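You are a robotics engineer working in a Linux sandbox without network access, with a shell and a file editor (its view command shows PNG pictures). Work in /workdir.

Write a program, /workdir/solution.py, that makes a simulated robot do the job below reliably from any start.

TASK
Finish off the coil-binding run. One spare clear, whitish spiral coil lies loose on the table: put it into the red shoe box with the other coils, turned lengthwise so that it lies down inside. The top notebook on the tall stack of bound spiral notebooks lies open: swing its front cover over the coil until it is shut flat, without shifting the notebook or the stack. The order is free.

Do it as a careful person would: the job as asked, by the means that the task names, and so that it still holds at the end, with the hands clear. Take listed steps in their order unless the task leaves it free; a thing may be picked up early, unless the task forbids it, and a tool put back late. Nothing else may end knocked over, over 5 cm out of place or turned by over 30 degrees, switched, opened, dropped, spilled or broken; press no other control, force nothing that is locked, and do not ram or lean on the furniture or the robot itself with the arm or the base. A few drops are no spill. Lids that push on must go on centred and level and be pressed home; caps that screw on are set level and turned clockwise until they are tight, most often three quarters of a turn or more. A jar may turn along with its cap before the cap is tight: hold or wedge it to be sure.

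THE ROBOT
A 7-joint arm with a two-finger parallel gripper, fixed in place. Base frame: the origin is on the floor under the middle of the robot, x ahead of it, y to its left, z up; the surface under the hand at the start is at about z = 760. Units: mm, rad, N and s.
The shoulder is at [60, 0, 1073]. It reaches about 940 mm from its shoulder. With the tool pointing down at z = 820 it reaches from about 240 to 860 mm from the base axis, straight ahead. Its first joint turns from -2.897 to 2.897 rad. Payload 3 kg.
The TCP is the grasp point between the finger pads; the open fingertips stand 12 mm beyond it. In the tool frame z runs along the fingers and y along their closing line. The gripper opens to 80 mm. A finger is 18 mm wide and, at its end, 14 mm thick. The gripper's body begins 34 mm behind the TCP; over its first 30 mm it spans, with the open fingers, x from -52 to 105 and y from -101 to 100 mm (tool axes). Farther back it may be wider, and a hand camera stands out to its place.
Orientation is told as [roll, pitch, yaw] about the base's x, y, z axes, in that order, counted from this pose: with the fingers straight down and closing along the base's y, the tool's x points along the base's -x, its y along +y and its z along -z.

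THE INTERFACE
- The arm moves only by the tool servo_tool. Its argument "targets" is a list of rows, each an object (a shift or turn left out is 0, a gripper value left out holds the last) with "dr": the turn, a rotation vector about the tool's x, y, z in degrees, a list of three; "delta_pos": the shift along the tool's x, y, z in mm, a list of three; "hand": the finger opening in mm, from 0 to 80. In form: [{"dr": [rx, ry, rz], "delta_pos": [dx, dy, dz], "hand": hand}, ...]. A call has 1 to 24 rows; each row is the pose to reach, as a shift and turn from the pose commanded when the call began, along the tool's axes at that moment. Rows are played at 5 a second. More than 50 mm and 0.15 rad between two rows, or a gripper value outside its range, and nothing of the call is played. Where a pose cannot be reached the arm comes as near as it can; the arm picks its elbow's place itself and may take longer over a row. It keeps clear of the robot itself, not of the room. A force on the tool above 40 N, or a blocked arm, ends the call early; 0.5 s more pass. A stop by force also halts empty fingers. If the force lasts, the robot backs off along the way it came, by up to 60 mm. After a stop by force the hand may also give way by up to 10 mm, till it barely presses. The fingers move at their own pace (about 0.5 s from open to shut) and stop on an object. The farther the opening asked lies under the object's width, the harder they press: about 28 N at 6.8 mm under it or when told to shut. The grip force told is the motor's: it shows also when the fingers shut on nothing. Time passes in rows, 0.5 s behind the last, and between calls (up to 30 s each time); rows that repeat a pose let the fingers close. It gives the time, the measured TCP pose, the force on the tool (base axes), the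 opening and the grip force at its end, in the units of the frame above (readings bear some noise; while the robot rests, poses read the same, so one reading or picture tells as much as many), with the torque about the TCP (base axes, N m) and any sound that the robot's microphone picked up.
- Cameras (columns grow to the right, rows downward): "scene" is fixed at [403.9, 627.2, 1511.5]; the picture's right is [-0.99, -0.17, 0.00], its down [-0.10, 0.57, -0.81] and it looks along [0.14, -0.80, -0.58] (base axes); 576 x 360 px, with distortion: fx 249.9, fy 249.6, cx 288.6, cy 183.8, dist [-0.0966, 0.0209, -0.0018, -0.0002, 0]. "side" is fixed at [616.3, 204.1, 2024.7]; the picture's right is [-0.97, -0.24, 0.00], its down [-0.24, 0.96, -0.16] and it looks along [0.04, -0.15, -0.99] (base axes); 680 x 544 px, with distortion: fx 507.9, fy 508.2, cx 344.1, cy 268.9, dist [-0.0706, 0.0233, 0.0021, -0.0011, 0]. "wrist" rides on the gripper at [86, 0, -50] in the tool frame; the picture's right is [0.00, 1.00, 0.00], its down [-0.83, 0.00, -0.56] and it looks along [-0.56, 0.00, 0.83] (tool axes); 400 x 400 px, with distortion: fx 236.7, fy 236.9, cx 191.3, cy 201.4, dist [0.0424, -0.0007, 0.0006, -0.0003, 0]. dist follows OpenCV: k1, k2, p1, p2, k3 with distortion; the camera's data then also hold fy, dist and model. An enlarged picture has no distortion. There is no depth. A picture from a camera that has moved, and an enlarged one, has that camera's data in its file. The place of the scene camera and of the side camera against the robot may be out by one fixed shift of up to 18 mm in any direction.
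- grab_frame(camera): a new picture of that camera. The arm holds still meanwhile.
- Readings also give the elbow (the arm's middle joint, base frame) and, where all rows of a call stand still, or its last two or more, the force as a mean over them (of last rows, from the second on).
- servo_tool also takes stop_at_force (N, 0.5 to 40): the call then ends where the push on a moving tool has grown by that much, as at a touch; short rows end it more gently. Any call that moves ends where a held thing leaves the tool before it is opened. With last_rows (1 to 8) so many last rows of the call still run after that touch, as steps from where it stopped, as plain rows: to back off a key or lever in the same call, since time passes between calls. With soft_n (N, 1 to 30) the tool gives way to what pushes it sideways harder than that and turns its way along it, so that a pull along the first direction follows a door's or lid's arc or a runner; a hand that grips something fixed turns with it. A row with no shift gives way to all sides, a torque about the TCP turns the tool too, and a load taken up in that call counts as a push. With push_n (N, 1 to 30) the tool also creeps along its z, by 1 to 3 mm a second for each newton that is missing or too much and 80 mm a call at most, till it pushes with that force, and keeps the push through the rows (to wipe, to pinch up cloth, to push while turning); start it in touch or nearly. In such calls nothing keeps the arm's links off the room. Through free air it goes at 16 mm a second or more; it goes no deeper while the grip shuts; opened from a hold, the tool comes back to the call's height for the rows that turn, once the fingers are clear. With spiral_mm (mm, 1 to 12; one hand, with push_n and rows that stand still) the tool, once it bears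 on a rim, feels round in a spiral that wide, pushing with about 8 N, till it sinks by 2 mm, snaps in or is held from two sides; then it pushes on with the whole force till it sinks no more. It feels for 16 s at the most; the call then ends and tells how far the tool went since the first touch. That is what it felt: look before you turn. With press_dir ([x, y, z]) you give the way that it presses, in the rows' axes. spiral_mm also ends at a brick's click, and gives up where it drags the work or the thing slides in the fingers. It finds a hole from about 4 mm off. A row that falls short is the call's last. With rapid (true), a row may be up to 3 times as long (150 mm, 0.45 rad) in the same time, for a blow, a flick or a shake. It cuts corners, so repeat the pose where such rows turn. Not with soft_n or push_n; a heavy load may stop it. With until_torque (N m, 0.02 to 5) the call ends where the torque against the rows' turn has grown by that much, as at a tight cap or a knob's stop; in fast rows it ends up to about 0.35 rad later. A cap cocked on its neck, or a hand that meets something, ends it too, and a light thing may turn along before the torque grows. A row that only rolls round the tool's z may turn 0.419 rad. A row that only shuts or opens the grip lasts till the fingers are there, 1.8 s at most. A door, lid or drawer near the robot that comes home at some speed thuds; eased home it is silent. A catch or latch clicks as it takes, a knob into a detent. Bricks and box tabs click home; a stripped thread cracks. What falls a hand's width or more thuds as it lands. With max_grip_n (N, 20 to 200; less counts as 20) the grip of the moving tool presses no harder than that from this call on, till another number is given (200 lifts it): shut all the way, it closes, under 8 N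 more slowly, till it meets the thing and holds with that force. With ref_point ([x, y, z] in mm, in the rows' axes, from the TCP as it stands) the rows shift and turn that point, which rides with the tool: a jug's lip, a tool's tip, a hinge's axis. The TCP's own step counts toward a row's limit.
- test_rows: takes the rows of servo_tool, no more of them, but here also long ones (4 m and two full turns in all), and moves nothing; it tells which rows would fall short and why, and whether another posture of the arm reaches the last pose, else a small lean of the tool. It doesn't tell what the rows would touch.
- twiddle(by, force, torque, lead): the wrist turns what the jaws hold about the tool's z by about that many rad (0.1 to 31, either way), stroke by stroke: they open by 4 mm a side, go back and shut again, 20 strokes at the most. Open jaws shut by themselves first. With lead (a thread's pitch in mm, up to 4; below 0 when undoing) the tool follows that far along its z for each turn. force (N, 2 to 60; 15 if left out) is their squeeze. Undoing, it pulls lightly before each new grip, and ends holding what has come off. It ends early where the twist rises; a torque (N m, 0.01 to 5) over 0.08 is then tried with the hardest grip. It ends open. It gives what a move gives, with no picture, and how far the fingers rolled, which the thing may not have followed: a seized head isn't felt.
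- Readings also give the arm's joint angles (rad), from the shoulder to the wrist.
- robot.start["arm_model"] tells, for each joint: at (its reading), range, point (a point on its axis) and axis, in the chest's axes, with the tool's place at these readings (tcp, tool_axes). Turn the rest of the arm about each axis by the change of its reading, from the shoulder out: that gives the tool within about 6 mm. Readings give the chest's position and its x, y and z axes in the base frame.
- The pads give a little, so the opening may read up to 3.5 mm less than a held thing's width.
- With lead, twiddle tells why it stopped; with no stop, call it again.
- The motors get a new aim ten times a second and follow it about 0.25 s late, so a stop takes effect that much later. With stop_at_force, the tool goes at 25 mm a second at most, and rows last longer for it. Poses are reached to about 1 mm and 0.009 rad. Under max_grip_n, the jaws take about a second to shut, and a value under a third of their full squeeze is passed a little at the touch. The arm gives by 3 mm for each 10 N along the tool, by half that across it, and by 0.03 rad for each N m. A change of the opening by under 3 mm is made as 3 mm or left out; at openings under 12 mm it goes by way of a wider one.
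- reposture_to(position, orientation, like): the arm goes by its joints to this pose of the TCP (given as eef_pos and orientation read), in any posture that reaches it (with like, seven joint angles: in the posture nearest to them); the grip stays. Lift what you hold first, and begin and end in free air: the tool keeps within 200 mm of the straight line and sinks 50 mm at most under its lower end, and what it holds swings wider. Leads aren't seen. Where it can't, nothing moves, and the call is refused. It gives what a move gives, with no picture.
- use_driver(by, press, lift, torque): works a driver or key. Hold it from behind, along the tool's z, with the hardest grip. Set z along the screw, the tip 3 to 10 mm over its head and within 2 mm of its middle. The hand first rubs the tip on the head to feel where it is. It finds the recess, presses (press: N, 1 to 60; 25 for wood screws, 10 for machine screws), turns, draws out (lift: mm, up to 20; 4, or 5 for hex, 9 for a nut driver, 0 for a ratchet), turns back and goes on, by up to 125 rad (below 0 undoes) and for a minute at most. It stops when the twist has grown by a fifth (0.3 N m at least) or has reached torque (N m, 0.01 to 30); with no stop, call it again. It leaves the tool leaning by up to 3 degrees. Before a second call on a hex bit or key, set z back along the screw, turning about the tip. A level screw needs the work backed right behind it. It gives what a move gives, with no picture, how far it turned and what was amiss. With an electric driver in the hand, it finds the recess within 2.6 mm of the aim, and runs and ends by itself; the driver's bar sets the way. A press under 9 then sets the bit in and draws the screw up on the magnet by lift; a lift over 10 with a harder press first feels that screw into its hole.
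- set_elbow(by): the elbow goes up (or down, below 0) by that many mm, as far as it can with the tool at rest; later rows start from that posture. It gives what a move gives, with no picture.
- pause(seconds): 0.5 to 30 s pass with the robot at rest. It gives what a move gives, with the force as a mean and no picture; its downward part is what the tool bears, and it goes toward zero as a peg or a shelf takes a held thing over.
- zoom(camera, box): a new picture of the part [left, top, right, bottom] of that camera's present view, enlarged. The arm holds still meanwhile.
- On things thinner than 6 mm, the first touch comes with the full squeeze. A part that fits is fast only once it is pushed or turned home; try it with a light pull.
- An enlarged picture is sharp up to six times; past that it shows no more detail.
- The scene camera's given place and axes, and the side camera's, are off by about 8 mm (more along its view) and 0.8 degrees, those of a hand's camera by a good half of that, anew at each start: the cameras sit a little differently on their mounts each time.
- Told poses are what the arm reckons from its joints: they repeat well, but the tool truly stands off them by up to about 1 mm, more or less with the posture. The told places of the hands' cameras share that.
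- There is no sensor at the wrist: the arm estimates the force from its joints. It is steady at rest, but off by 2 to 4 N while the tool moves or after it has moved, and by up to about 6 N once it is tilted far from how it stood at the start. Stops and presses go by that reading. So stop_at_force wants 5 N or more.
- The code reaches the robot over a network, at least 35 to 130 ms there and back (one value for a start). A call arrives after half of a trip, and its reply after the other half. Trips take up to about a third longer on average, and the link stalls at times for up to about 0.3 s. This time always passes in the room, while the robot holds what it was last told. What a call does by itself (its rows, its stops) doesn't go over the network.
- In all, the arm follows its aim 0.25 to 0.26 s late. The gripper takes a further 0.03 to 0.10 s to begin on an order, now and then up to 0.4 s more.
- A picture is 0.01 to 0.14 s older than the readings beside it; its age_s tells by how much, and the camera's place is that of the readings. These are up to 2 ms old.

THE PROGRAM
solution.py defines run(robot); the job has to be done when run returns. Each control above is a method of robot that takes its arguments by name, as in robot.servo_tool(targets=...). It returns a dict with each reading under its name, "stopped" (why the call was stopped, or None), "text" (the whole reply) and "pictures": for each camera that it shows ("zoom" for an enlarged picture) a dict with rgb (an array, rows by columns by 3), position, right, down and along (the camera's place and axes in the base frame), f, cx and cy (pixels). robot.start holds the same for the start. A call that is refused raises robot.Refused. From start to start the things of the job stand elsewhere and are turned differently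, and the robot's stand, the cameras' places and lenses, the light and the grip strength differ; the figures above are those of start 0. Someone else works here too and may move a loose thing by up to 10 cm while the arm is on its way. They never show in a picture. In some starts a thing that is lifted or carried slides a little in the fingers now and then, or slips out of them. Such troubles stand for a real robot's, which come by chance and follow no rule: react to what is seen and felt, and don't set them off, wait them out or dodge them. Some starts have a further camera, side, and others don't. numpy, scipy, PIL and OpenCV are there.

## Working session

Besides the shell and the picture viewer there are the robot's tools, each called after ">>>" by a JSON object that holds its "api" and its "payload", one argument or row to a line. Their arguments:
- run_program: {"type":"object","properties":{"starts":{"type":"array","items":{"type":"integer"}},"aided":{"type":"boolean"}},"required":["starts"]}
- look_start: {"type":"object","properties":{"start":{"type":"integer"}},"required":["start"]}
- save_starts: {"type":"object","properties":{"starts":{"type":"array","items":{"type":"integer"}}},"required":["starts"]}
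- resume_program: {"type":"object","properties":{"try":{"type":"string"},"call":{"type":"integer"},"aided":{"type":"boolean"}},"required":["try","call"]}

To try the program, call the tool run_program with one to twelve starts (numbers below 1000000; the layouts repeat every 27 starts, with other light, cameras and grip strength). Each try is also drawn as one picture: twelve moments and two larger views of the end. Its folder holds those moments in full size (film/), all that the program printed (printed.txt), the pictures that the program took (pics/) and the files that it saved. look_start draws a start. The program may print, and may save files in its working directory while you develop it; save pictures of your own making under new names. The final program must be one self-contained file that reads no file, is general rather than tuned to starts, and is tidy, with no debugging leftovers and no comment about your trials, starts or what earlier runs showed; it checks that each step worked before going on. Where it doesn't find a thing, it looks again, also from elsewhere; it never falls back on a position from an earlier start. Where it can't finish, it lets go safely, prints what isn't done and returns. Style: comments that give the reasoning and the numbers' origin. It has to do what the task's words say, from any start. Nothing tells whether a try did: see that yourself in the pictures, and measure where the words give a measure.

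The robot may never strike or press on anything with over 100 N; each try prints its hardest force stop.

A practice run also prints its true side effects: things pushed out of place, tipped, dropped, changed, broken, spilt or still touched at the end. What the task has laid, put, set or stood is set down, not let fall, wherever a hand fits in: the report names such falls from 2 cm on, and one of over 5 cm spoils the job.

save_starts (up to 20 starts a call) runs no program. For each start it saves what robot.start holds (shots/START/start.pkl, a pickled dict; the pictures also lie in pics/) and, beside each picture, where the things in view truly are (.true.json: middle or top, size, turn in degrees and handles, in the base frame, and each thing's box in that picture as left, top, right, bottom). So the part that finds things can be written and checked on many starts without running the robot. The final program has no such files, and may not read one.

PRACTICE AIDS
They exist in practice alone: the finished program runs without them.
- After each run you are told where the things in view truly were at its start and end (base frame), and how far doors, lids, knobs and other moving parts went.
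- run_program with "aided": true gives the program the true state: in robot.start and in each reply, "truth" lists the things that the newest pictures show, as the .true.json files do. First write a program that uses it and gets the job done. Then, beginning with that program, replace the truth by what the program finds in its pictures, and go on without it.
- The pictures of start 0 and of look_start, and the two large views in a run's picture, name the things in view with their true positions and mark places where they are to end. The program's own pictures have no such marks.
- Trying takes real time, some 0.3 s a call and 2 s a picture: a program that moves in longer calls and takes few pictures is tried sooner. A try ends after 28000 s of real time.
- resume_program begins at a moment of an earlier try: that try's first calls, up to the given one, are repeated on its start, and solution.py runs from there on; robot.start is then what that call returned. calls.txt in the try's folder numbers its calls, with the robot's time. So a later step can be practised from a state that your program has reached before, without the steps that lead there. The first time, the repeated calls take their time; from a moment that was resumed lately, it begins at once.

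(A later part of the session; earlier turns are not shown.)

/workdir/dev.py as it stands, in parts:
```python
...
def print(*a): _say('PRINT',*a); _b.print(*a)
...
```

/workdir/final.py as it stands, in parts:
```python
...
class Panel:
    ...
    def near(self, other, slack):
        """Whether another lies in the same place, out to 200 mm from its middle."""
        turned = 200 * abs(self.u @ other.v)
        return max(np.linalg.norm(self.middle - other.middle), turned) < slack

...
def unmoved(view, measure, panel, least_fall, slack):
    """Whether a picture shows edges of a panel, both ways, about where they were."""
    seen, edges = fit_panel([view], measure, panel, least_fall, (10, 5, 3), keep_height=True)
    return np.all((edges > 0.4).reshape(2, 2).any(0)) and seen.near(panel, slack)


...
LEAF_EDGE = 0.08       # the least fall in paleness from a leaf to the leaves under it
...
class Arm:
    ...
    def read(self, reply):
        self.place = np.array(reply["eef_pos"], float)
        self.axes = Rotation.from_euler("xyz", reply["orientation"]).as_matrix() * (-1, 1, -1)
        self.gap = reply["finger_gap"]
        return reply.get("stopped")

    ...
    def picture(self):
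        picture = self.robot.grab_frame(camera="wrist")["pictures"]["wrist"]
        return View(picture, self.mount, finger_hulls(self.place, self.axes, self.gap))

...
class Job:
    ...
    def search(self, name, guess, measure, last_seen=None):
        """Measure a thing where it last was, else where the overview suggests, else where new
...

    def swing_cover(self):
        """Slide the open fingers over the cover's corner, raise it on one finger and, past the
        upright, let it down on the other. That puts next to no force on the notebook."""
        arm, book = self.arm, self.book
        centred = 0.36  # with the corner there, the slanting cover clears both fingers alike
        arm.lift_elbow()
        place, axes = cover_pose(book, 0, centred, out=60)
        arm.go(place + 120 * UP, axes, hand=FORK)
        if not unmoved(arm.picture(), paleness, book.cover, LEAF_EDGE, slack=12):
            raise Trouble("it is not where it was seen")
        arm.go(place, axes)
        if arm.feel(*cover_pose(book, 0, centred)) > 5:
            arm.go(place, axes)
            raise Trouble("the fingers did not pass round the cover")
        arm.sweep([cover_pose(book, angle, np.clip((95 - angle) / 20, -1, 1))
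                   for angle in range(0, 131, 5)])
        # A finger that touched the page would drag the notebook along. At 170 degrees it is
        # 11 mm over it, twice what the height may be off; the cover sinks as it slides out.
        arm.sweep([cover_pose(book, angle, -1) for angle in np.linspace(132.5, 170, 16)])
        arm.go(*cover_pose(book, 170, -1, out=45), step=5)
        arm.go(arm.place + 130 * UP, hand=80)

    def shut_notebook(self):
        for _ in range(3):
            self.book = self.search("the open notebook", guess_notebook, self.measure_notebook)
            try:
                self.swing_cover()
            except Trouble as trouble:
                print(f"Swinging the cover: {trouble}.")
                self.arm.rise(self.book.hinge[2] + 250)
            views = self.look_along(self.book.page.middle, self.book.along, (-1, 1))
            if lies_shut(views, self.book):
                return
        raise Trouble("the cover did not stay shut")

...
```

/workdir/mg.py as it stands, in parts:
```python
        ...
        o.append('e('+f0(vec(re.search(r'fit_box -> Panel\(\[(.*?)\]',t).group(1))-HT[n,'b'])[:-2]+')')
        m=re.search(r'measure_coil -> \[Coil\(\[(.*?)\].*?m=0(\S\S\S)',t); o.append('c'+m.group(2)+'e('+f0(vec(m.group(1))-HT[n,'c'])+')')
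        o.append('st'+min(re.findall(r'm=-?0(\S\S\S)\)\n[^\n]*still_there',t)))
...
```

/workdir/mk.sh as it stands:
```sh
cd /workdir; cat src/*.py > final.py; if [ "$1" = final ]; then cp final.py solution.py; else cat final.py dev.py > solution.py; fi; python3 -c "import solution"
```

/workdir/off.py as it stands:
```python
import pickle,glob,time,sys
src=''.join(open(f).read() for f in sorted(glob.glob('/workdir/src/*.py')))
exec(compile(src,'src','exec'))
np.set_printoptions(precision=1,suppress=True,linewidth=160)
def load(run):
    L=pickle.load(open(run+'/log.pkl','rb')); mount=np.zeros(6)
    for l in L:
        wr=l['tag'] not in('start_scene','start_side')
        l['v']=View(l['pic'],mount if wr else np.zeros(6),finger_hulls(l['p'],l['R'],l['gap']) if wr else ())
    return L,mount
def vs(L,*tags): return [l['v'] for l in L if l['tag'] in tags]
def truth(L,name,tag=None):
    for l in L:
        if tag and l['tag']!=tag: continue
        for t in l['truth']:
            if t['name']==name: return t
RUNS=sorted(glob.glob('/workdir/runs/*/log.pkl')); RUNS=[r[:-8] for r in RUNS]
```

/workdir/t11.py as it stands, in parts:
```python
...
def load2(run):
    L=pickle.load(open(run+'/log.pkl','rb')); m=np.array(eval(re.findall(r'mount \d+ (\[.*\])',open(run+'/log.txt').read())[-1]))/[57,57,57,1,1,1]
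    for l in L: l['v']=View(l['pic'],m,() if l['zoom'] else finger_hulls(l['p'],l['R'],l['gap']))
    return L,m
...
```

>>> {"api": "run_program", "payload": {
  "starts": [1013,1014,1015,1016,1017,1018,1019,1020,1021,1022,1023,1024]
}}

```text
start 1013: the program ran to its end; ended at 139 s after 84 calls; force stops 0; side effects: none; picture: runs/022_start1013/film.png
truly, at the start (base frame, mm): binding coil middle [635.0, 288.0, 775.0], turned -1.0 degrees; shoe box middle [454.0, -48.0, 816.0], turned -63.0 degrees; notebook cover middle [853.0, 108.0, 1012.0], turned to 180.0 degrees (shut 0.0, open 180.0)
truly, at the end (base frame, mm): binding coil middle [431.0, -12.0, 778.0], turned -62.0 degrees; shoe box middle [454.0, -48.0, 816.0], turned -63.0 degrees; notebook cover middle [849.0, -118.0, 1028.0], turned to -0.0 degrees (shut 0.0, open 180.0); spiral notebook middle [849.0, -100.0, 1020.0], turned -91.0 degrees; spiral notebook middle [847.0, -97.0, 986.0], turned -91.0 degrees; binding coil middle [429.0, 11.0, 778.0], turned -65.0 degrees; binding coil middle [443.0, -33.0, 778.0], turned -62.0 degrees; spiral notebook middle [847.0, -135.0, 1003.0], turned 89.0 degrees; binding coil middle [465.0, -61.0, 778.0], turned -63.0 degrees; spiral notebook middle [844.0, -93.0, 952.0], turned -91.0 degrees; spiral notebook middle [845.0, -128.0, 969.0], turned 89.0 degrees; binding coil middle [479.0, -102.0, 778.0], turned -63.0 degrees
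truly, parts that move: notebook cover turns from 0 (shut) to 180 (open) degrees: 180 at the start, -0 to 180 on the way, -0 at the end

start 1014: the program ran to its end; ended at 145 s after 84 calls; force stops 0; side effects: none; picture: runs/022_start1014/film.png
truly, at the start (base frame, mm): binding coil middle [635.0, 338.0, 775.0], turned -1.0 degrees; shoe box middle [467.0, -164.0, 816.0], turned -146.0 degrees; notebook cover middle [853.0, 158.0, 1012.0], turned to 180.0 degrees (shut 0.0, open 180.0)
truly, at the end (base frame, mm): binding coil middle [428.0, -183.0, 778.0], turned -148.0 degrees; shoe box middle [467.0, -164.0, 816.0], turned -146.0 degrees; notebook cover middle [849.0, -68.0, 1028.0], turned to -0.0 degrees (shut 0.0, open 180.0); spiral notebook middle [849.0, -50.0, 1020.0], turned -91.0 degrees; spiral notebook middle [847.0, -85.0, 1003.0], turned 89.0 degrees; spiral notebook middle [847.0, -47.0, 986.0], turned -91.0 degrees; spiral notebook middle [845.0, -78.0, 969.0], turned 89.0 degrees; spiral notebook middle [844.0, -43.0, 952.0], turned -91.0 degrees; spiral notebook middle [842.0, -79.0, 936.0], turned 89.0 degrees; spiral notebook middle [842.0, -43.0, 919.0], turned -91.0 degrees; spiral notebook middle [840.0, -76.0, 902.0], turned 89.0 degrees; binding coil middle [526.0, -128.0, 778.0], turned -146.0 degrees; binding coil middle [487.0, -147.0, 778.0], turned -146.0 degrees; spiral notebook middle [839.0, -40.0, 885.0], turned -91.0 degrees; spiral notebook middle [837.0, -73.0, 869.0], turned 89.0 degrees; binding coil middle [450.0, -182.0, 778.0], turned -147.0 degrees
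truly, parts that move: notebook cover turns from 0 (shut) to 180 (open) degrees: 180 at the start, -0 to 180 on the way, -0 at the end; punch lever turns from 0 (shut) to 62 (open) degrees: -0 at the start, -0 to -0 on the way, -0 at the end

start 1015: the program ran to its end; ended at 143 s after 87 calls; force stops 0; side effects: none; picture: runs/022_start1015/film.png
truly, at the start (base frame, mm): binding coil middle [635.0, 388.0, 775.0], turned -1.0 degrees; shoe box middle [473.0, -140.0, 816.0], turned -48.0 degrees; notebook cover middle [853.0, 208.0, 1012.0], turned to 180.0 degrees (shut 0.0, open 180.0)
truly, at the end (base frame, mm): binding coil middle [447.0, -116.0, 778.0], turned -47.0 degrees; shoe box middle [473.0, -140.0, 816.0], turned -48.0 degrees; notebook cover middle [849.0, -18.0, 1028.0], turned to -0.0 degrees (shut 0.0, open 180.0); spiral notebook middle [849.0, -1.0, 1020.0], turned -91.0 degrees; spiral notebook middle [847.0, -35.0, 1003.0], turned 89.0 degrees; spiral notebook middle [847.0, 3.0, 986.0], turned -91.0 degrees; spiral notebook middle [845.0, -28.0, 969.0], turned 89.0 degrees; spiral notebook middle [844.0, 7.0, 952.0], turned -91.0 degrees; spiral notebook middle [842.0, -30.0, 936.0], turned 89.0 degrees; spiral notebook middle [842.0, 7.0, 919.0], turned -91.0 degrees; spiral notebook middle [840.0, -26.0, 902.0], turned 89.0 degrees; binding coil middle [490.0, -156.0, 778.0], turned -48.0 degrees; spiral notebook middle [839.0, 10.0, 885.0], turned -91.0 degrees; binding coil middle [464.0, -140.0, 778.0], turned -52.0 degrees; binding coil middle [429.0, -83.0, 778.0], turned -49.0 degrees; binding coil middle [511.0, -187.0, 778.0], turned -48.0 degrees
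truly, parts that move: notebook cover turns from 0 (shut) to 180 (open) degrees: 180 at the start, -0 to 180 on the way, -0 at the end; punch lever turns from 0 (shut) to 62 (open) degrees: -0 at the start, -0 to -0 on the way, -0 at the end

start 1016: the program ran to its end; ended at 156 s after 98 calls; force stops 0; side effects: none; picture: runs/022_start1016/film.png
truly, at the start (base frame, mm): binding coil middle [635.0, 288.0, 775.0], turned -1.0 degrees; shoe box middle [450.0, -190.0, 816.0], turned -36.0 degrees; notebook cover middle [853.0, 108.0, 1012.0], turned to 180.0 degrees (shut 0.0, open 180.0)
truly, at the end (base frame, mm): binding coil middle [414.0, -163.0, 778.0], turned -36.0 degrees; shoe box middle [450.0, -190.0, 816.0], turned -36.0 degrees; notebook cover middle [849.0, -118.0, 1028.0], turned to -0.0 degrees (shut 0.0, open 180.0); spiral notebook middle [849.0, -100.0, 1020.0], turned -91.0 degrees; spiral notebook middle [847.0, -135.0, 1003.0], turned 89.0 degrees; spiral notebook middle [847.0, -97.0, 986.0], turned -91.0 degrees; spiral notebook middle [845.0, -128.0, 969.0], turned 89.0 degrees; spiral notebook middle [844.0, -93.0, 952.0], turned -91.0 degrees; spiral notebook middle [842.0, -129.0, 936.0], turned 89.0 degrees; spiral notebook middle [842.0, -93.0, 919.0], turned -91.0 degrees; spiral notebook middle [840.0, -126.0, 902.0], turned 89.0 degrees; binding coil middle [465.0, -197.0, 778.0], turned -36.0 degrees; spiral notebook middle [839.0, -90.0, 885.0], turned -91.0 degrees; binding coil middle [491.0, -224.0, 778.0], turned -36.0 degrees; binding coil middle [432.0, -177.0, 778.0], turned -35.0 degrees; binding coil middle [399.0, -152.0, 778.0], turned -37.0 degrees
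truly, parts that move: notebook cover turns from 0 (shut) to 180 (open) degrees: 180 at the start, -0 to 180 on the way, -0 at the end; punch lever turns from 0 (shut) to 62 (open) degrees: -0 at the start, -0 to -0 on the way, -0 at the end
Swinging the cover: it is not where it was seen.

start 1017: the program ran to its end; ended at 137 s after 84 calls; force stops 0; side effects: none; picture: runs/022_start1017/film.png
truly, at the start (base frame, mm): binding coil middle [635.0, 288.0, 775.0], turned -1.0 degrees; shoe box middle [457.0, -200.0, 816.0], turned -36.0 degrees; notebook cover middle [853.0, 108.0, 1012.0], turned to 180.0 degrees (shut 0.0, open 180.0)
truly, at the end (base frame, mm): binding coil middle [428.0, -182.0, 778.0], turned -36.0 degrees; shoe box middle [457.0, -200.0, 816.0], turned -36.0 degrees; notebook cover middle [849.0, -118.0, 1028.0], turned to -0.0 degrees (shut 0.0, open 180.0); spiral notebook middle [849.0, -101.0, 1020.0], turned -91.0 degrees; spiral notebook middle [847.0, -135.0, 1003.0], turned 89.0 degrees; spiral notebook middle [847.0, -97.0, 986.0], turned -91.0 degrees; spiral notebook middle [845.0, -128.0, 969.0], turned 89.0 degrees; spiral notebook middle [844.0, -93.0, 952.0], turned -91.0 degrees; spiral notebook middle [842.0, -130.0, 936.0], turned 89.0 degrees; spiral notebook middle [842.0, -93.0, 919.0], turned -91.0 degrees; spiral notebook middle [840.0, -126.0, 902.0], turned 89.0 degrees; binding coil middle [472.0, -208.0, 778.0], turned -36.0 degrees; spiral notebook middle [839.0, -90.0, 885.0], turned -91.0 degrees; binding coil middle [503.0, -238.0, 778.0], turned -36.0 degrees; binding coil middle [440.0, -193.0, 778.0], turned -36.0 degrees; spiral notebook middle [837.0, -123.0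, 869.0], turned 89.0 degrees
truly, parts that move: notebook cover turns from 0 (shut) to 180 (open) degrees: 180 at the start, -0 to 180 on the way, -0 at the end; punch lever turns from 0 (shut) to 62 (open) degrees: -0 at the start, -0 to -0 on the way, -0 at the end

start 1018: the program ran to its end; ended at 138 s after 90 calls; force stops 0; side effects: none; picture: runs/022_start1018/film.png
truly, at the start (base frame, mm): binding coil middle [635.0, 388.0, 775.0], turned -1.0 degrees; shoe box middle [389.0, 23.0, 816.0], turned -76.0 degrees; notebook cover middle [853.0, 208.0, 1012.0], turned to 180.0 degrees (shut 0.0, open 180.0)
truly, at the end (base frame, mm): binding coil middle [372.0, 68.0, 778.0], turned -74.0 degrees; shoe box middle [389.0, 23.0, 816.0], turned -76.0 degrees; notebook cover middle [849.0, -18.0, 1028.0], turned to -0.0 degrees (shut 0.0, open 180.0); binding coil middle [375.0, 91.0, 778.0], turned -75.0 degrees; binding coil middle [379.0, 39.0, 778.0], turned -77.0 degrees; binding coil middle [396.0, 8.0, 778.0], turned -76.0 degrees
truly, parts that move: notebook cover turns from 0 (shut) to 180 (open) degrees: 180 at the start, -0 to 180 on the way, -0 at the end

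start 1019: the program ran to its end; ended at 141 s after 84 calls; force stops 0; side effects: none; picture: runs/022_start1019/film.png
truly, at the start (base frame, mm): binding coil middle [635.0, 288.0, 775.0], turned -1.0 degrees; shoe box middle [499.0, -192.0, 816.0], turned -146.0 degrees; notebook cover middle [853.0, 108.0, 1012.0], turned to 180.0 degrees (shut 0.0, open 180.0)
truly, at the end (base frame, mm): binding coil middle [537.0, -162.0, 778.0], turned -146.0 degrees; shoe box middle [499.0, -192.0, 816.0], turned -146.0 degrees; notebook cover middle [849.0, -118.0, 1028.0], turned to -0.0 degrees (shut 0.0, open 180.0); spiral notebook middle [849.0, -100.0, 1020.0], turned -91.0 degrees; spiral notebook middle [847.0, -135.0, 1003.0], turned 89.0 degrees; spiral notebook middle [847.0, -97.0, 986.0], turned -91.0 degrees; spiral notebook middle [845.0, -128.0, 969.0], turned 89.0 degrees; spiral notebook middle [844.0, -93.0, 952.0], turned -91.0 degrees; spiral notebook middle [842.0, -129.0, 936.0], turned 89.0 degrees; spiral notebook middle [842.0, -93.0, 919.0], turned -91.0 degrees; spiral notebook middle [840.0, -126.0, 902.0], turned 89.0 degrees; spiral notebook middle [839.0, -90.0, 885.0], turned -91.0 degrees; spiral notebook middle [837.0, -123.0, 869.0], turned 89.0 degrees; binding coil middle [563.0, -153.0, 778.0], turned -146.0 degrees; binding coil middle [513.0, -178.0, 778.0], turned -146.0 degrees; spiral notebook middle [837.0, -89.0, 852.0], turned -91.0 degrees
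truly, parts that move: notebook cover turns from 0 (shut) to 180 (open) degrees: 180 at the start, -0 to 180 on the way, -0 at the end; punch lever turns from 0 (shut) to 62 (open) degrees: -0 at the start, -0 to -0 on the way, -0 at the end

start 1020: the program ran to its end; ended at 141 s after 85 calls; force stops 0; side effects: none; picture: runs/022_start1020/film.png
truly, at the start (base frame, mm): binding coil middle [635.0, 338.0, 775.0], turned -1.0 degrees; shoe box middle [373.0, -145.0, 816.0], turned -114.0 degrees; notebook cover middle [853.0, 158.0, 1012.0], turned to 180.0 degrees (shut 0.0, open 180.0)
truly, at the end (base frame, mm): binding coil middle [389.0, -105.0, 778.0], turned -116.0 degrees; shoe box middle [373.0, -145.0, 816.0], turned -114.0 degrees; notebook cover middle [849.0, -68.0, 1028.0], turned to -0.0 degrees (shut 0.0, open 180.0); binding coil middle [398.0, -86.0, 778.0], turned -116.0 degrees; binding coil middle [379.0, -127.0, 778.0], turned -114.0 degrees; spiral notebook middle [849.0, -51.0, 1020.0], turned -91.0 degrees; spiral notebook middle [847.0, -85.0, 1003.0], turned 89.0 degrees; binding coil middle [369.0, -161.0, 778.0], turned -114.0 degrees; spiral notebook middle [847.0, -47.0, 986.0], turned -91.0 degrees; spiral notebook middle [845.0, -78.0, 969.0], turned 89.0 degrees
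truly, parts that move: notebook cover turns from 0 (shut) to 180 (open) degrees: 180 at the start, -0 to 180 on the way, -0 at the end; punch lever turns from 0 (shut) to 62 (open) degrees: -0 at the start, -0 to -0 on the way, -0 at the end

start 1021: the program ran to its end; ended at 143 s after 85 calls; force stops 0; side effects: none; picture: runs/022_start1021/film.png
truly, at the start (base frame, mm): binding coil middle [635.0, 288.0, 775.0], turned -1.0 degrees; shoe box middle [363.0, -174.0, 816.0], turned -142.0 degrees; notebook cover middle [853.0, 108.0, 1012.0], turned to 180.0 degrees (shut 0.0, open 180.0)
truly, at the end (base frame, mm): binding coil middle [332.0, -196.0, 778.0], turned -144.0 degrees; shoe box middle [364.0, -174.0, 816.0], turned -142.0 degrees; notebook cover middle [849.0, -118.0, 1028.0], turned to -0.0 degrees (shut 0.0, open 180.0); binding coil middle [420.0, -133.0, 778.0], turned -142.0 degrees; binding coil middle [382.0, -155.0, 778.0], turned -141.0 degrees; spiral notebook middle [849.0, -100.0, 1020.0], turned -91.0 degrees; spiral notebook middle [847.0, -135.0, 1003.0], turned 89.0 degrees; binding coil middle [344.0, -188.0, 778.0], turned -144.0 degrees; spiral notebook middle [847.0, -97.0, 986.0], turned -91.0 degrees
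truly, parts that move: notebook cover turns from 0 (shut) to 180 (open) degrees: 180 at the start, -0 to 180 on the way, -0 at the end; punch lever turns from 0 (shut) to 62 (open) degrees: -0 at the start, -0 to -0 on the way, -0 at the end

start 1022: the program ran to its end; ended at 135 s after 84 calls; force stops 0; side effects: none; picture: runs/022_start1022/film.png
truly, at the start (base frame, mm): binding coil middle [635.0, 388.0, 775.0], turned -1.0 degrees; shoe box middle [473.0, -156.0, 816.0], turned -114.0 degrees; notebook cover middle [853.0, 208.0, 1012.0], turned to 180.0 degrees (shut 0.0, open 180.0)
truly, at the end (base frame, mm): binding coil middle [491.0, -114.0, 779.0], turned -113.0 degrees; shoe box middle [473.0, -156.0, 816.0], turned -113.0 degrees; notebook cover middle [849.0, -18.0, 1028.0], turned to -0.0 degrees (shut 0.0, open 180.0); spiral notebook middle [847.0, -35.0, 1003.0], turned 89.0 degrees; spiral notebook middle [849.0, -1.0, 1020.0], turned -91.0 degrees; spiral notebook middle [847.0, 3.0, 986.0], turned -91.0 degrees; spiral notebook middle [845.0, -28.0, 969.0], turned 89.0 degrees; spiral notebook middle [844.0, 7.0, 952.0], turned -91.0 degrees; spiral notebook middle [842.0, -30.0, 936.0], turned 89.0 degrees; spiral notebook middle [842.0, 7.0, 919.0], turned -91.0 degrees; spiral notebook middle [840.0, -26.0, 902.0], turned 89.0 degrees; binding coil middle [498.0, -98.0, 778.0], turned -115.0 degrees; binding coil middle [471.0, -148.0, 778.0], turned -120.0 degrees; spiral notebook middle [839.0, 10.0, 885.0], turned -91.0 degrees; spiral notebook middle [837.0, -23.0, 869.0], turned 89.0 degrees; binding coil middle [467.0, -179.0, 778.0], turned -114.0 degrees
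truly, parts that move: notebook cover turns from 0 (shut) to 180 (open) degrees: 180 at the start, -0 to 180 on the way, -0 at the end; punch lever turns from 0 (shut) to 62 (open) degrees: -0 at the start, -0 to -0 on the way, -0 at the end

start 1023: the program ran to its end; ended at 132 s after 84 calls; force stops 0; side effects: none; picture: runs/022_start1023/film.png
truly, at the start (base frame, mm): binding coil middle [635.0, 338.0, 775.0], turned -1.0 degrees; shoe box middle [437.0, -22.0, 816.0], turned -94.0 degrees; notebook cover middle [853.0, 158.0, 1012.0], turned to 180.0 degrees (shut 0.0, open 180.0)
truly, at the end (base frame, mm): binding coil middle [430.0, -73.0, 778.0], turned -96.0 degrees; shoe box middle [437.0, -22.0, 816.0], turned -94.0 degrees; notebook cover middle [849.0, -68.0, 1028.0], turned to -0.0 degrees (shut 0.0, open 180.0); spiral notebook middle [849.0, -50.0, 1020.0], turned -91.0 degrees; binding coil middle [445.0, 47.0, 778.0], turned -94.0 degrees; binding coil middle [436.0, 4.0, 778.0], turned -94.0 degrees; spiral notebook middle [847.0, -47.0, 986.0], turned -91.0 degrees; binding coil middle [439.0, -39.0, 778.0], turned -95.0 degrees; spiral notebook middle [847.0, -85.0, 1003.0], turned 89.0 degrees; spiral notebook middle [844.0, -43.0, 952.0], turned -91.0 degrees
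truly, parts that move: notebook cover turns from 0 (shut) to 180 (open) degrees: 180 at the start, -0 to 180 on the way, -0 at the end

start 1024: the program ran to its end; ended at 133 s after 84 calls; force stops 0; side effects: none; picture: runs/022_start1024/film.png
truly, at the start (base frame, mm): binding coil middle [635.0, 388.0, 775.0], turned -1.0 degrees; shoe box middle [442.0, -143.0, 816.0], turned -63.0 degrees; notebook cover middle [853.0, 208.0, 1012.0], turned to 180.0 degrees (shut 0.0, open 180.0)
truly, at the end (base frame, mm): binding coil middle [416.0, -102.0, 778.0], turned -63.0 degrees; shoe box middle [442.0, -143.0, 816.0], turned -63.0 degrees; notebook cover middle [849.0, -18.0, 1028.0], turned to -0.0 degrees (shut 0.0, open 180.0); spiral notebook middle [849.0, 0.0, 1020.0], turned -91.0 degrees; spiral notebook middle [847.0, -35.0, 1003.0], turned 89.0 degrees; spiral notebook middle [847.0, 3.0, 986.0], turned -91.0 degrees; spiral notebook middle [845.0, -28.0, 969.0], turned 89.0 degrees; spiral notebook middle [844.0, 7.0, 952.0], turned -91.0 degrees; spiral notebook middle [842.0, -29.0, 936.0], turned 89.0 degrees; binding coil middle [414.0, -79.0, 778.0], turned -63.0 degrees; spiral notebook middle [842.0, 7.0, 919.0], turned -91.0 degrees; binding coil middle [429.0, -128.0, 778.0], turned -63.0 degrees; binding coil middle [452.0, -157.0, 778.0], turned -63.0 degrees; spiral notebook middle [840.0, -26.0, 902.0], turned 89.0 degrees; binding coil middle [466.0, -198.0, 778.0], turned -63.0 degrees
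truly, parts that move: notebook cover turns from 0 (shut) to 180 (open) degrees: 180 at the start, -0 to 180 on the way, -0 at the end; punch lever turns from 0 (shut) to 62 (open) degrees: -0 at the start, -0 to -0 on the way, -0 at the end
```

```bash
cd /workdir && python3 mg.py runs/022_*
```

```text
1013 nb.43/.56 e(-1,2,1) sh.98/.27 bx.53/.53/.55 e(0,1) c.00e(0,3,-2) st.26 f1,5,1,9 d8 s8..10 g1.65
1014 nb.71/.85 e(-1,2,3) sh.99/.42 bx.57/.61/.61 e(0,1) c.00e(1,3,-1) st.25 f1,4,1,10 d6 s8..10 g1.62
1015 nb.61/.78 e(-2,3,3) sh.98/.36 bx.53/.57/.58 e(-3,0) c.00e(-2,-1,-3) st.22 f1,7,1,1,1,11 d8 s8..25 g1.65
1016 nb.67/.82/.66/.81 e(0,2,4) sh-.02/1.00 bx.64/.66/.66 e(4,2) c.00e(0,3,-1) st.24 f0,5,1,10 d10 s5..10 g1.50 !!unmoved -> False !!swing_cover RAISED Trouble('it is not where it was seen') !!PRINT Swinging the cover: it is not where it was seen. !!lies_shut -> False
1017 nb.60/.73 e(-2,0,2) sh.99/.34 bx.61/.63/.64 e(-1,-1) c.00e(0,1,-1) st.31 f1,4,0,10 d7 s8..11 g1.60
1018 nb.47/.71/.71 e(-3,2,0) sh.98/.34 bx.44/.38/.37 e(-1,0) c.00e(-2,0,-4) st.21 f0,6,0,10 d8 s7..10 g1.50
1019 nb.64/.82 e(0,3,2) sh.99/.39 bx.57/.64/.64 e(1,2) c.00e(0,2,-1) st.30 f1,5,1,11 d7 s8..11 g1.46
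1020 nb.66/.82 e(0,2,2) sh.99/.40 bx.41/.43/.43 e(1,0) c.00e(1,2,-2) st.22 f0,6,1,1,10 d12 s7..15 g1.67
1021 nb.68/.86 e(0,3,2) sh.98/.40 bx.50/.48/.47 e(2,0) c.00e(2,3,-0) st.29 f1,5,1,1,10 d7 s8..13 g1.43
1022 nb.65/.82 e(-2,1,5) sh.99/.40 bx.61/.64/.63 e(2,2) c.00e(-1,1,-1) st.27 f0,5,0,11 d5 s8..12 g1.34
1023 nb.52/.68 e(-1,0,2) sh.98/.33 bx.57/.52/.53 e(0,-1) c.00e(0,1,-1) st.30 f1,5,1,11 d8 s6..11 g1.44
1024 nb.68/.83 e(0,3,2) sh.97/.46 bx.72/.67/.69 e(0,1) c.00e(0,3,-1) st.28 f1,4,1,10 d8 s9..12 g1.56 !!fit_hold -> None
```

```bash
cd /workdir && for r in runs/022_* runs/018_* runs/017_* runs/015_*; do echo $(grep -B1 -m1 'unmoved' $r/log.txt | head -1 | sed 's/.*), //') ${r#runs/}; done | paste - - -; grep -B3 -A3 'unmoved' runs/022_start1016/log.txt | grep -v '   \. ' | cut -c1-140 | head; cat > t25.py <<'E'
from t11 import *
rows=[]
for r in ['runs/022_start1016','runs/022_start1018','runs/018_start61']:
    L,m=load2(r); V=vs(L,'swing_cover'); rows.append(V[0].rgb)
cv2.imwrite('v/a.png',np.hstack(rows)[...,::-1])
E
python3 t25.py
```

```text
[1.0, 1.0, 0.88, 0.0]] 022_start1013	[1.0, 0.0, 0.86, 0.89]] 022_start1014	[1.0, 1.0, 0.73, 0.0]] 022_start1015
[1.0, 0.25, 0.15, 0.81]] 022_start1016	[1.0, 0.5, 0.93, 0.73]] 022_start1017	[0.98, 1.0, 0.85, 0.0]] 022_start1018
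[1.0, 1.0, 0.91, 0.7]] 022_start1019	[1.0, 0.0, 0.9, 0.78]] 022_start1020	[1.0, 0.75, 0.88, 0.84]] 022_start1021
[1.0, 0.93, 0.91, 0.73]] 022_start1022	[1.0, 1.0, 0.91, 0.62]] 022_start1023	[1.0, 0.0, 0.9, 1.0]] 022_start1024
[1.0, 1.0, 0.93, 0.89]] 018_start54	[1.0, 0.0, 0.91, 0.89]] 018_start55	[1.0, 1.0, 0.86, 0.27]] 018_start56
[1.0, 0.0, 0.64, 0.73]] 018_start57	[1.0, 1.0, 0.86, 0.0]] 018_start58	[1.0, 0.0, 0.86, 0.57]] 018_start59
[1.0, 0.0, 0.95, 0.95]] 018_start60	[1.0, 1.0, 0.36, 0.0]] 018_start61	[1.0, 0.0, 0.89, 0.86]] 017_start54
[1.0, 0.0, 0.91, 0.89]] 017_start55	[1.0, 0.0, 0.59, 0.7]] 017_start57	[1.0, 1.0, 0.86, 0.0]] 017_start58
[1.0, 0.0, 0.93, 0.95]] 017_start60	[1.0, nan, 0.88, 0.62]] 017_start63	[1.0, 1.0, 0.18, 0.0]] 015_start64
[1.0, 1.0, 0.89, 0.76]] 015_start65	[1.0, 1.0, 0.86, 1.0]] 015_start66	[1.0, 1.0, 0.73, 0.65]] 015_start67
[1.0, 1.0, 0.86, 0.92]] 015_start68	[1.0, 1.0, 0.73, 0.46]] 015_start69	
  30.1 fit_panel -> [Panel([ 838.7  107.5 1018.9] 89.0°), [1.0, 0.25, 0.15, 0.81]]
  30.1 unmoved -> False
  30.1 swing_cover RAISED Trouble('it is not where it was seen')
  30.1 PRINT Swinging the cover: it is not where it was seen.
--
  55.5 fit_panel -> [Panel([ 847.7  105.  1016.2] 89.0°), [1.0, 0.0, 0.95, 0.78]]
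  55.5 unmoved -> True
  60.0 feel -> 0.73
--
 133.3 fit_hold -> H(6,8°,1,0°)
```

View /workdir/v/a.png

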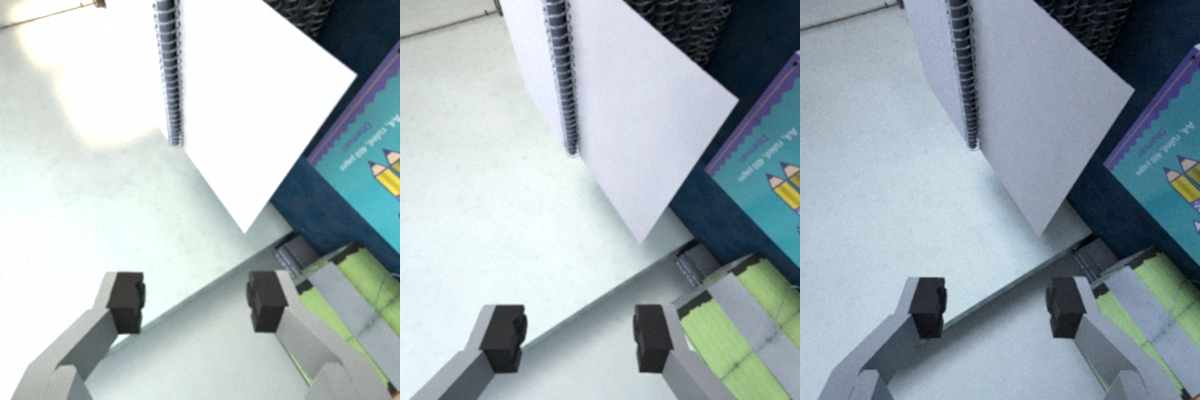

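```bash
cd /workdir && python3 - <<'E'
p='src/i_job.py'; s=open(p).read()
s=s.replace('''    def swing_cover(self):
''','''    def swing_cover(self, confirmed):
''')
s=s.replace('''        if not unmoved(arm.picture(), paleness, book.cover, LEAF_EDGE, slack=12):
''','''        if not (confirmed or unmoved(arm.picture(), paleness, book.cover, LEAF_EDGE, slack=12)):
''')
old=s[s.index('    def shut_notebook'):s.index('            except Trouble as trouble:\n                print(f"Swinging')]
new='''    def shut_notebook(self):
        for _ in range(4):
            before = self.book
            self.book = self.search("the open notebook", guess_notebook, self.measure_notebook)
            try:
                self.swing_cover(confirmed=before and self.book.cover.near(before.cover, 8))
'''
s=s.replace(old,new); open(p,'w').write(s)
s=open('mg.py').read()
s=s.replace("""o.append('c'+m.group(2)+'e('""","""o.append('c'+re.search(r'pale_coils -> .*?m=0(\\S\\S\\S)',t).group(1)+'e('""")
s=s.replace("re.search(r'shutq (\\S+ \\S+)',t).group(1)","re.findall(r'shutq (\\S+ \\S+)',t)[-1]")
open('mg.py','w').write(s)
E
sh mk.sh; awk 'length>100{print FILENAME": "FNR}' final.py; grep -n -B1 -A1 'fit_hold' runs/022_start1024/log.txt | grep 'fit_hold\|lower\|carry' | cut -c1-100
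```

```text
86:  96.1 fit_hold -> H(7,9°,-1,0°)
87-  98.4       . servo_tool ['carry'] [624.3, 497.4, 1020.5] q [0.48, 0.74, 0.47, 1.19, -0.61, 1.29
88-  99.2       . servo_tool ['carry'] [625.1, 498.7, 1039.5] q [0.49, 0.74, 0.47, 1.15, -0.6, 1.33,
89:  99.2 fit_hold -> H(5,12°,-0,-1°)
90- 102.3       . servo_tool ['carry'] [491.7, 229.6, 1047.6] q [0.11, -0.22, 0.44, 2.39, -0.21, 0.8
91: 102.3 fit_hold -> H(7,10°,-2,1°)
92- 105.9       . servo_tool ['carry'] [582.8, 171.3, 1043.4] q [-0.04, 0.11, 0.26, 2.0, 0.38, 1.19,
93: 105.9 fit_hold -> None
94- 109.3       . servo_tool ['carry'] [508.4, -60.2, 1042.4] q [-0.26, -0.09, 0.02, 2.22, 0.29, 1.3
95- 110.2       . set_elbow ['carry'] [508.4, -60.2, 1042.4] q [-0.26, -0.09, 0.02, 2.22, 0.29, 1.31
96: 110.2 fit_hold -> H(6,10°,-1,1°)
99- 112.8       . servo_tool ['lower'] [508.0, -62.3, 909.8] q [-0.25, 0.12, 0.02, 2.34, 0.34, 0.99,
100: 112.8 fit_hold -> H(8,9°,0,-0°)
101- 118.1       . servo_tool ['lower'] [508.0, -61.3, 825.5] q [-0.31, 0.31, 0.1, 2.35, 0.36, 0.8, 
108: 120.4 fit_hold -> H(8,9°,-0,1°)
```

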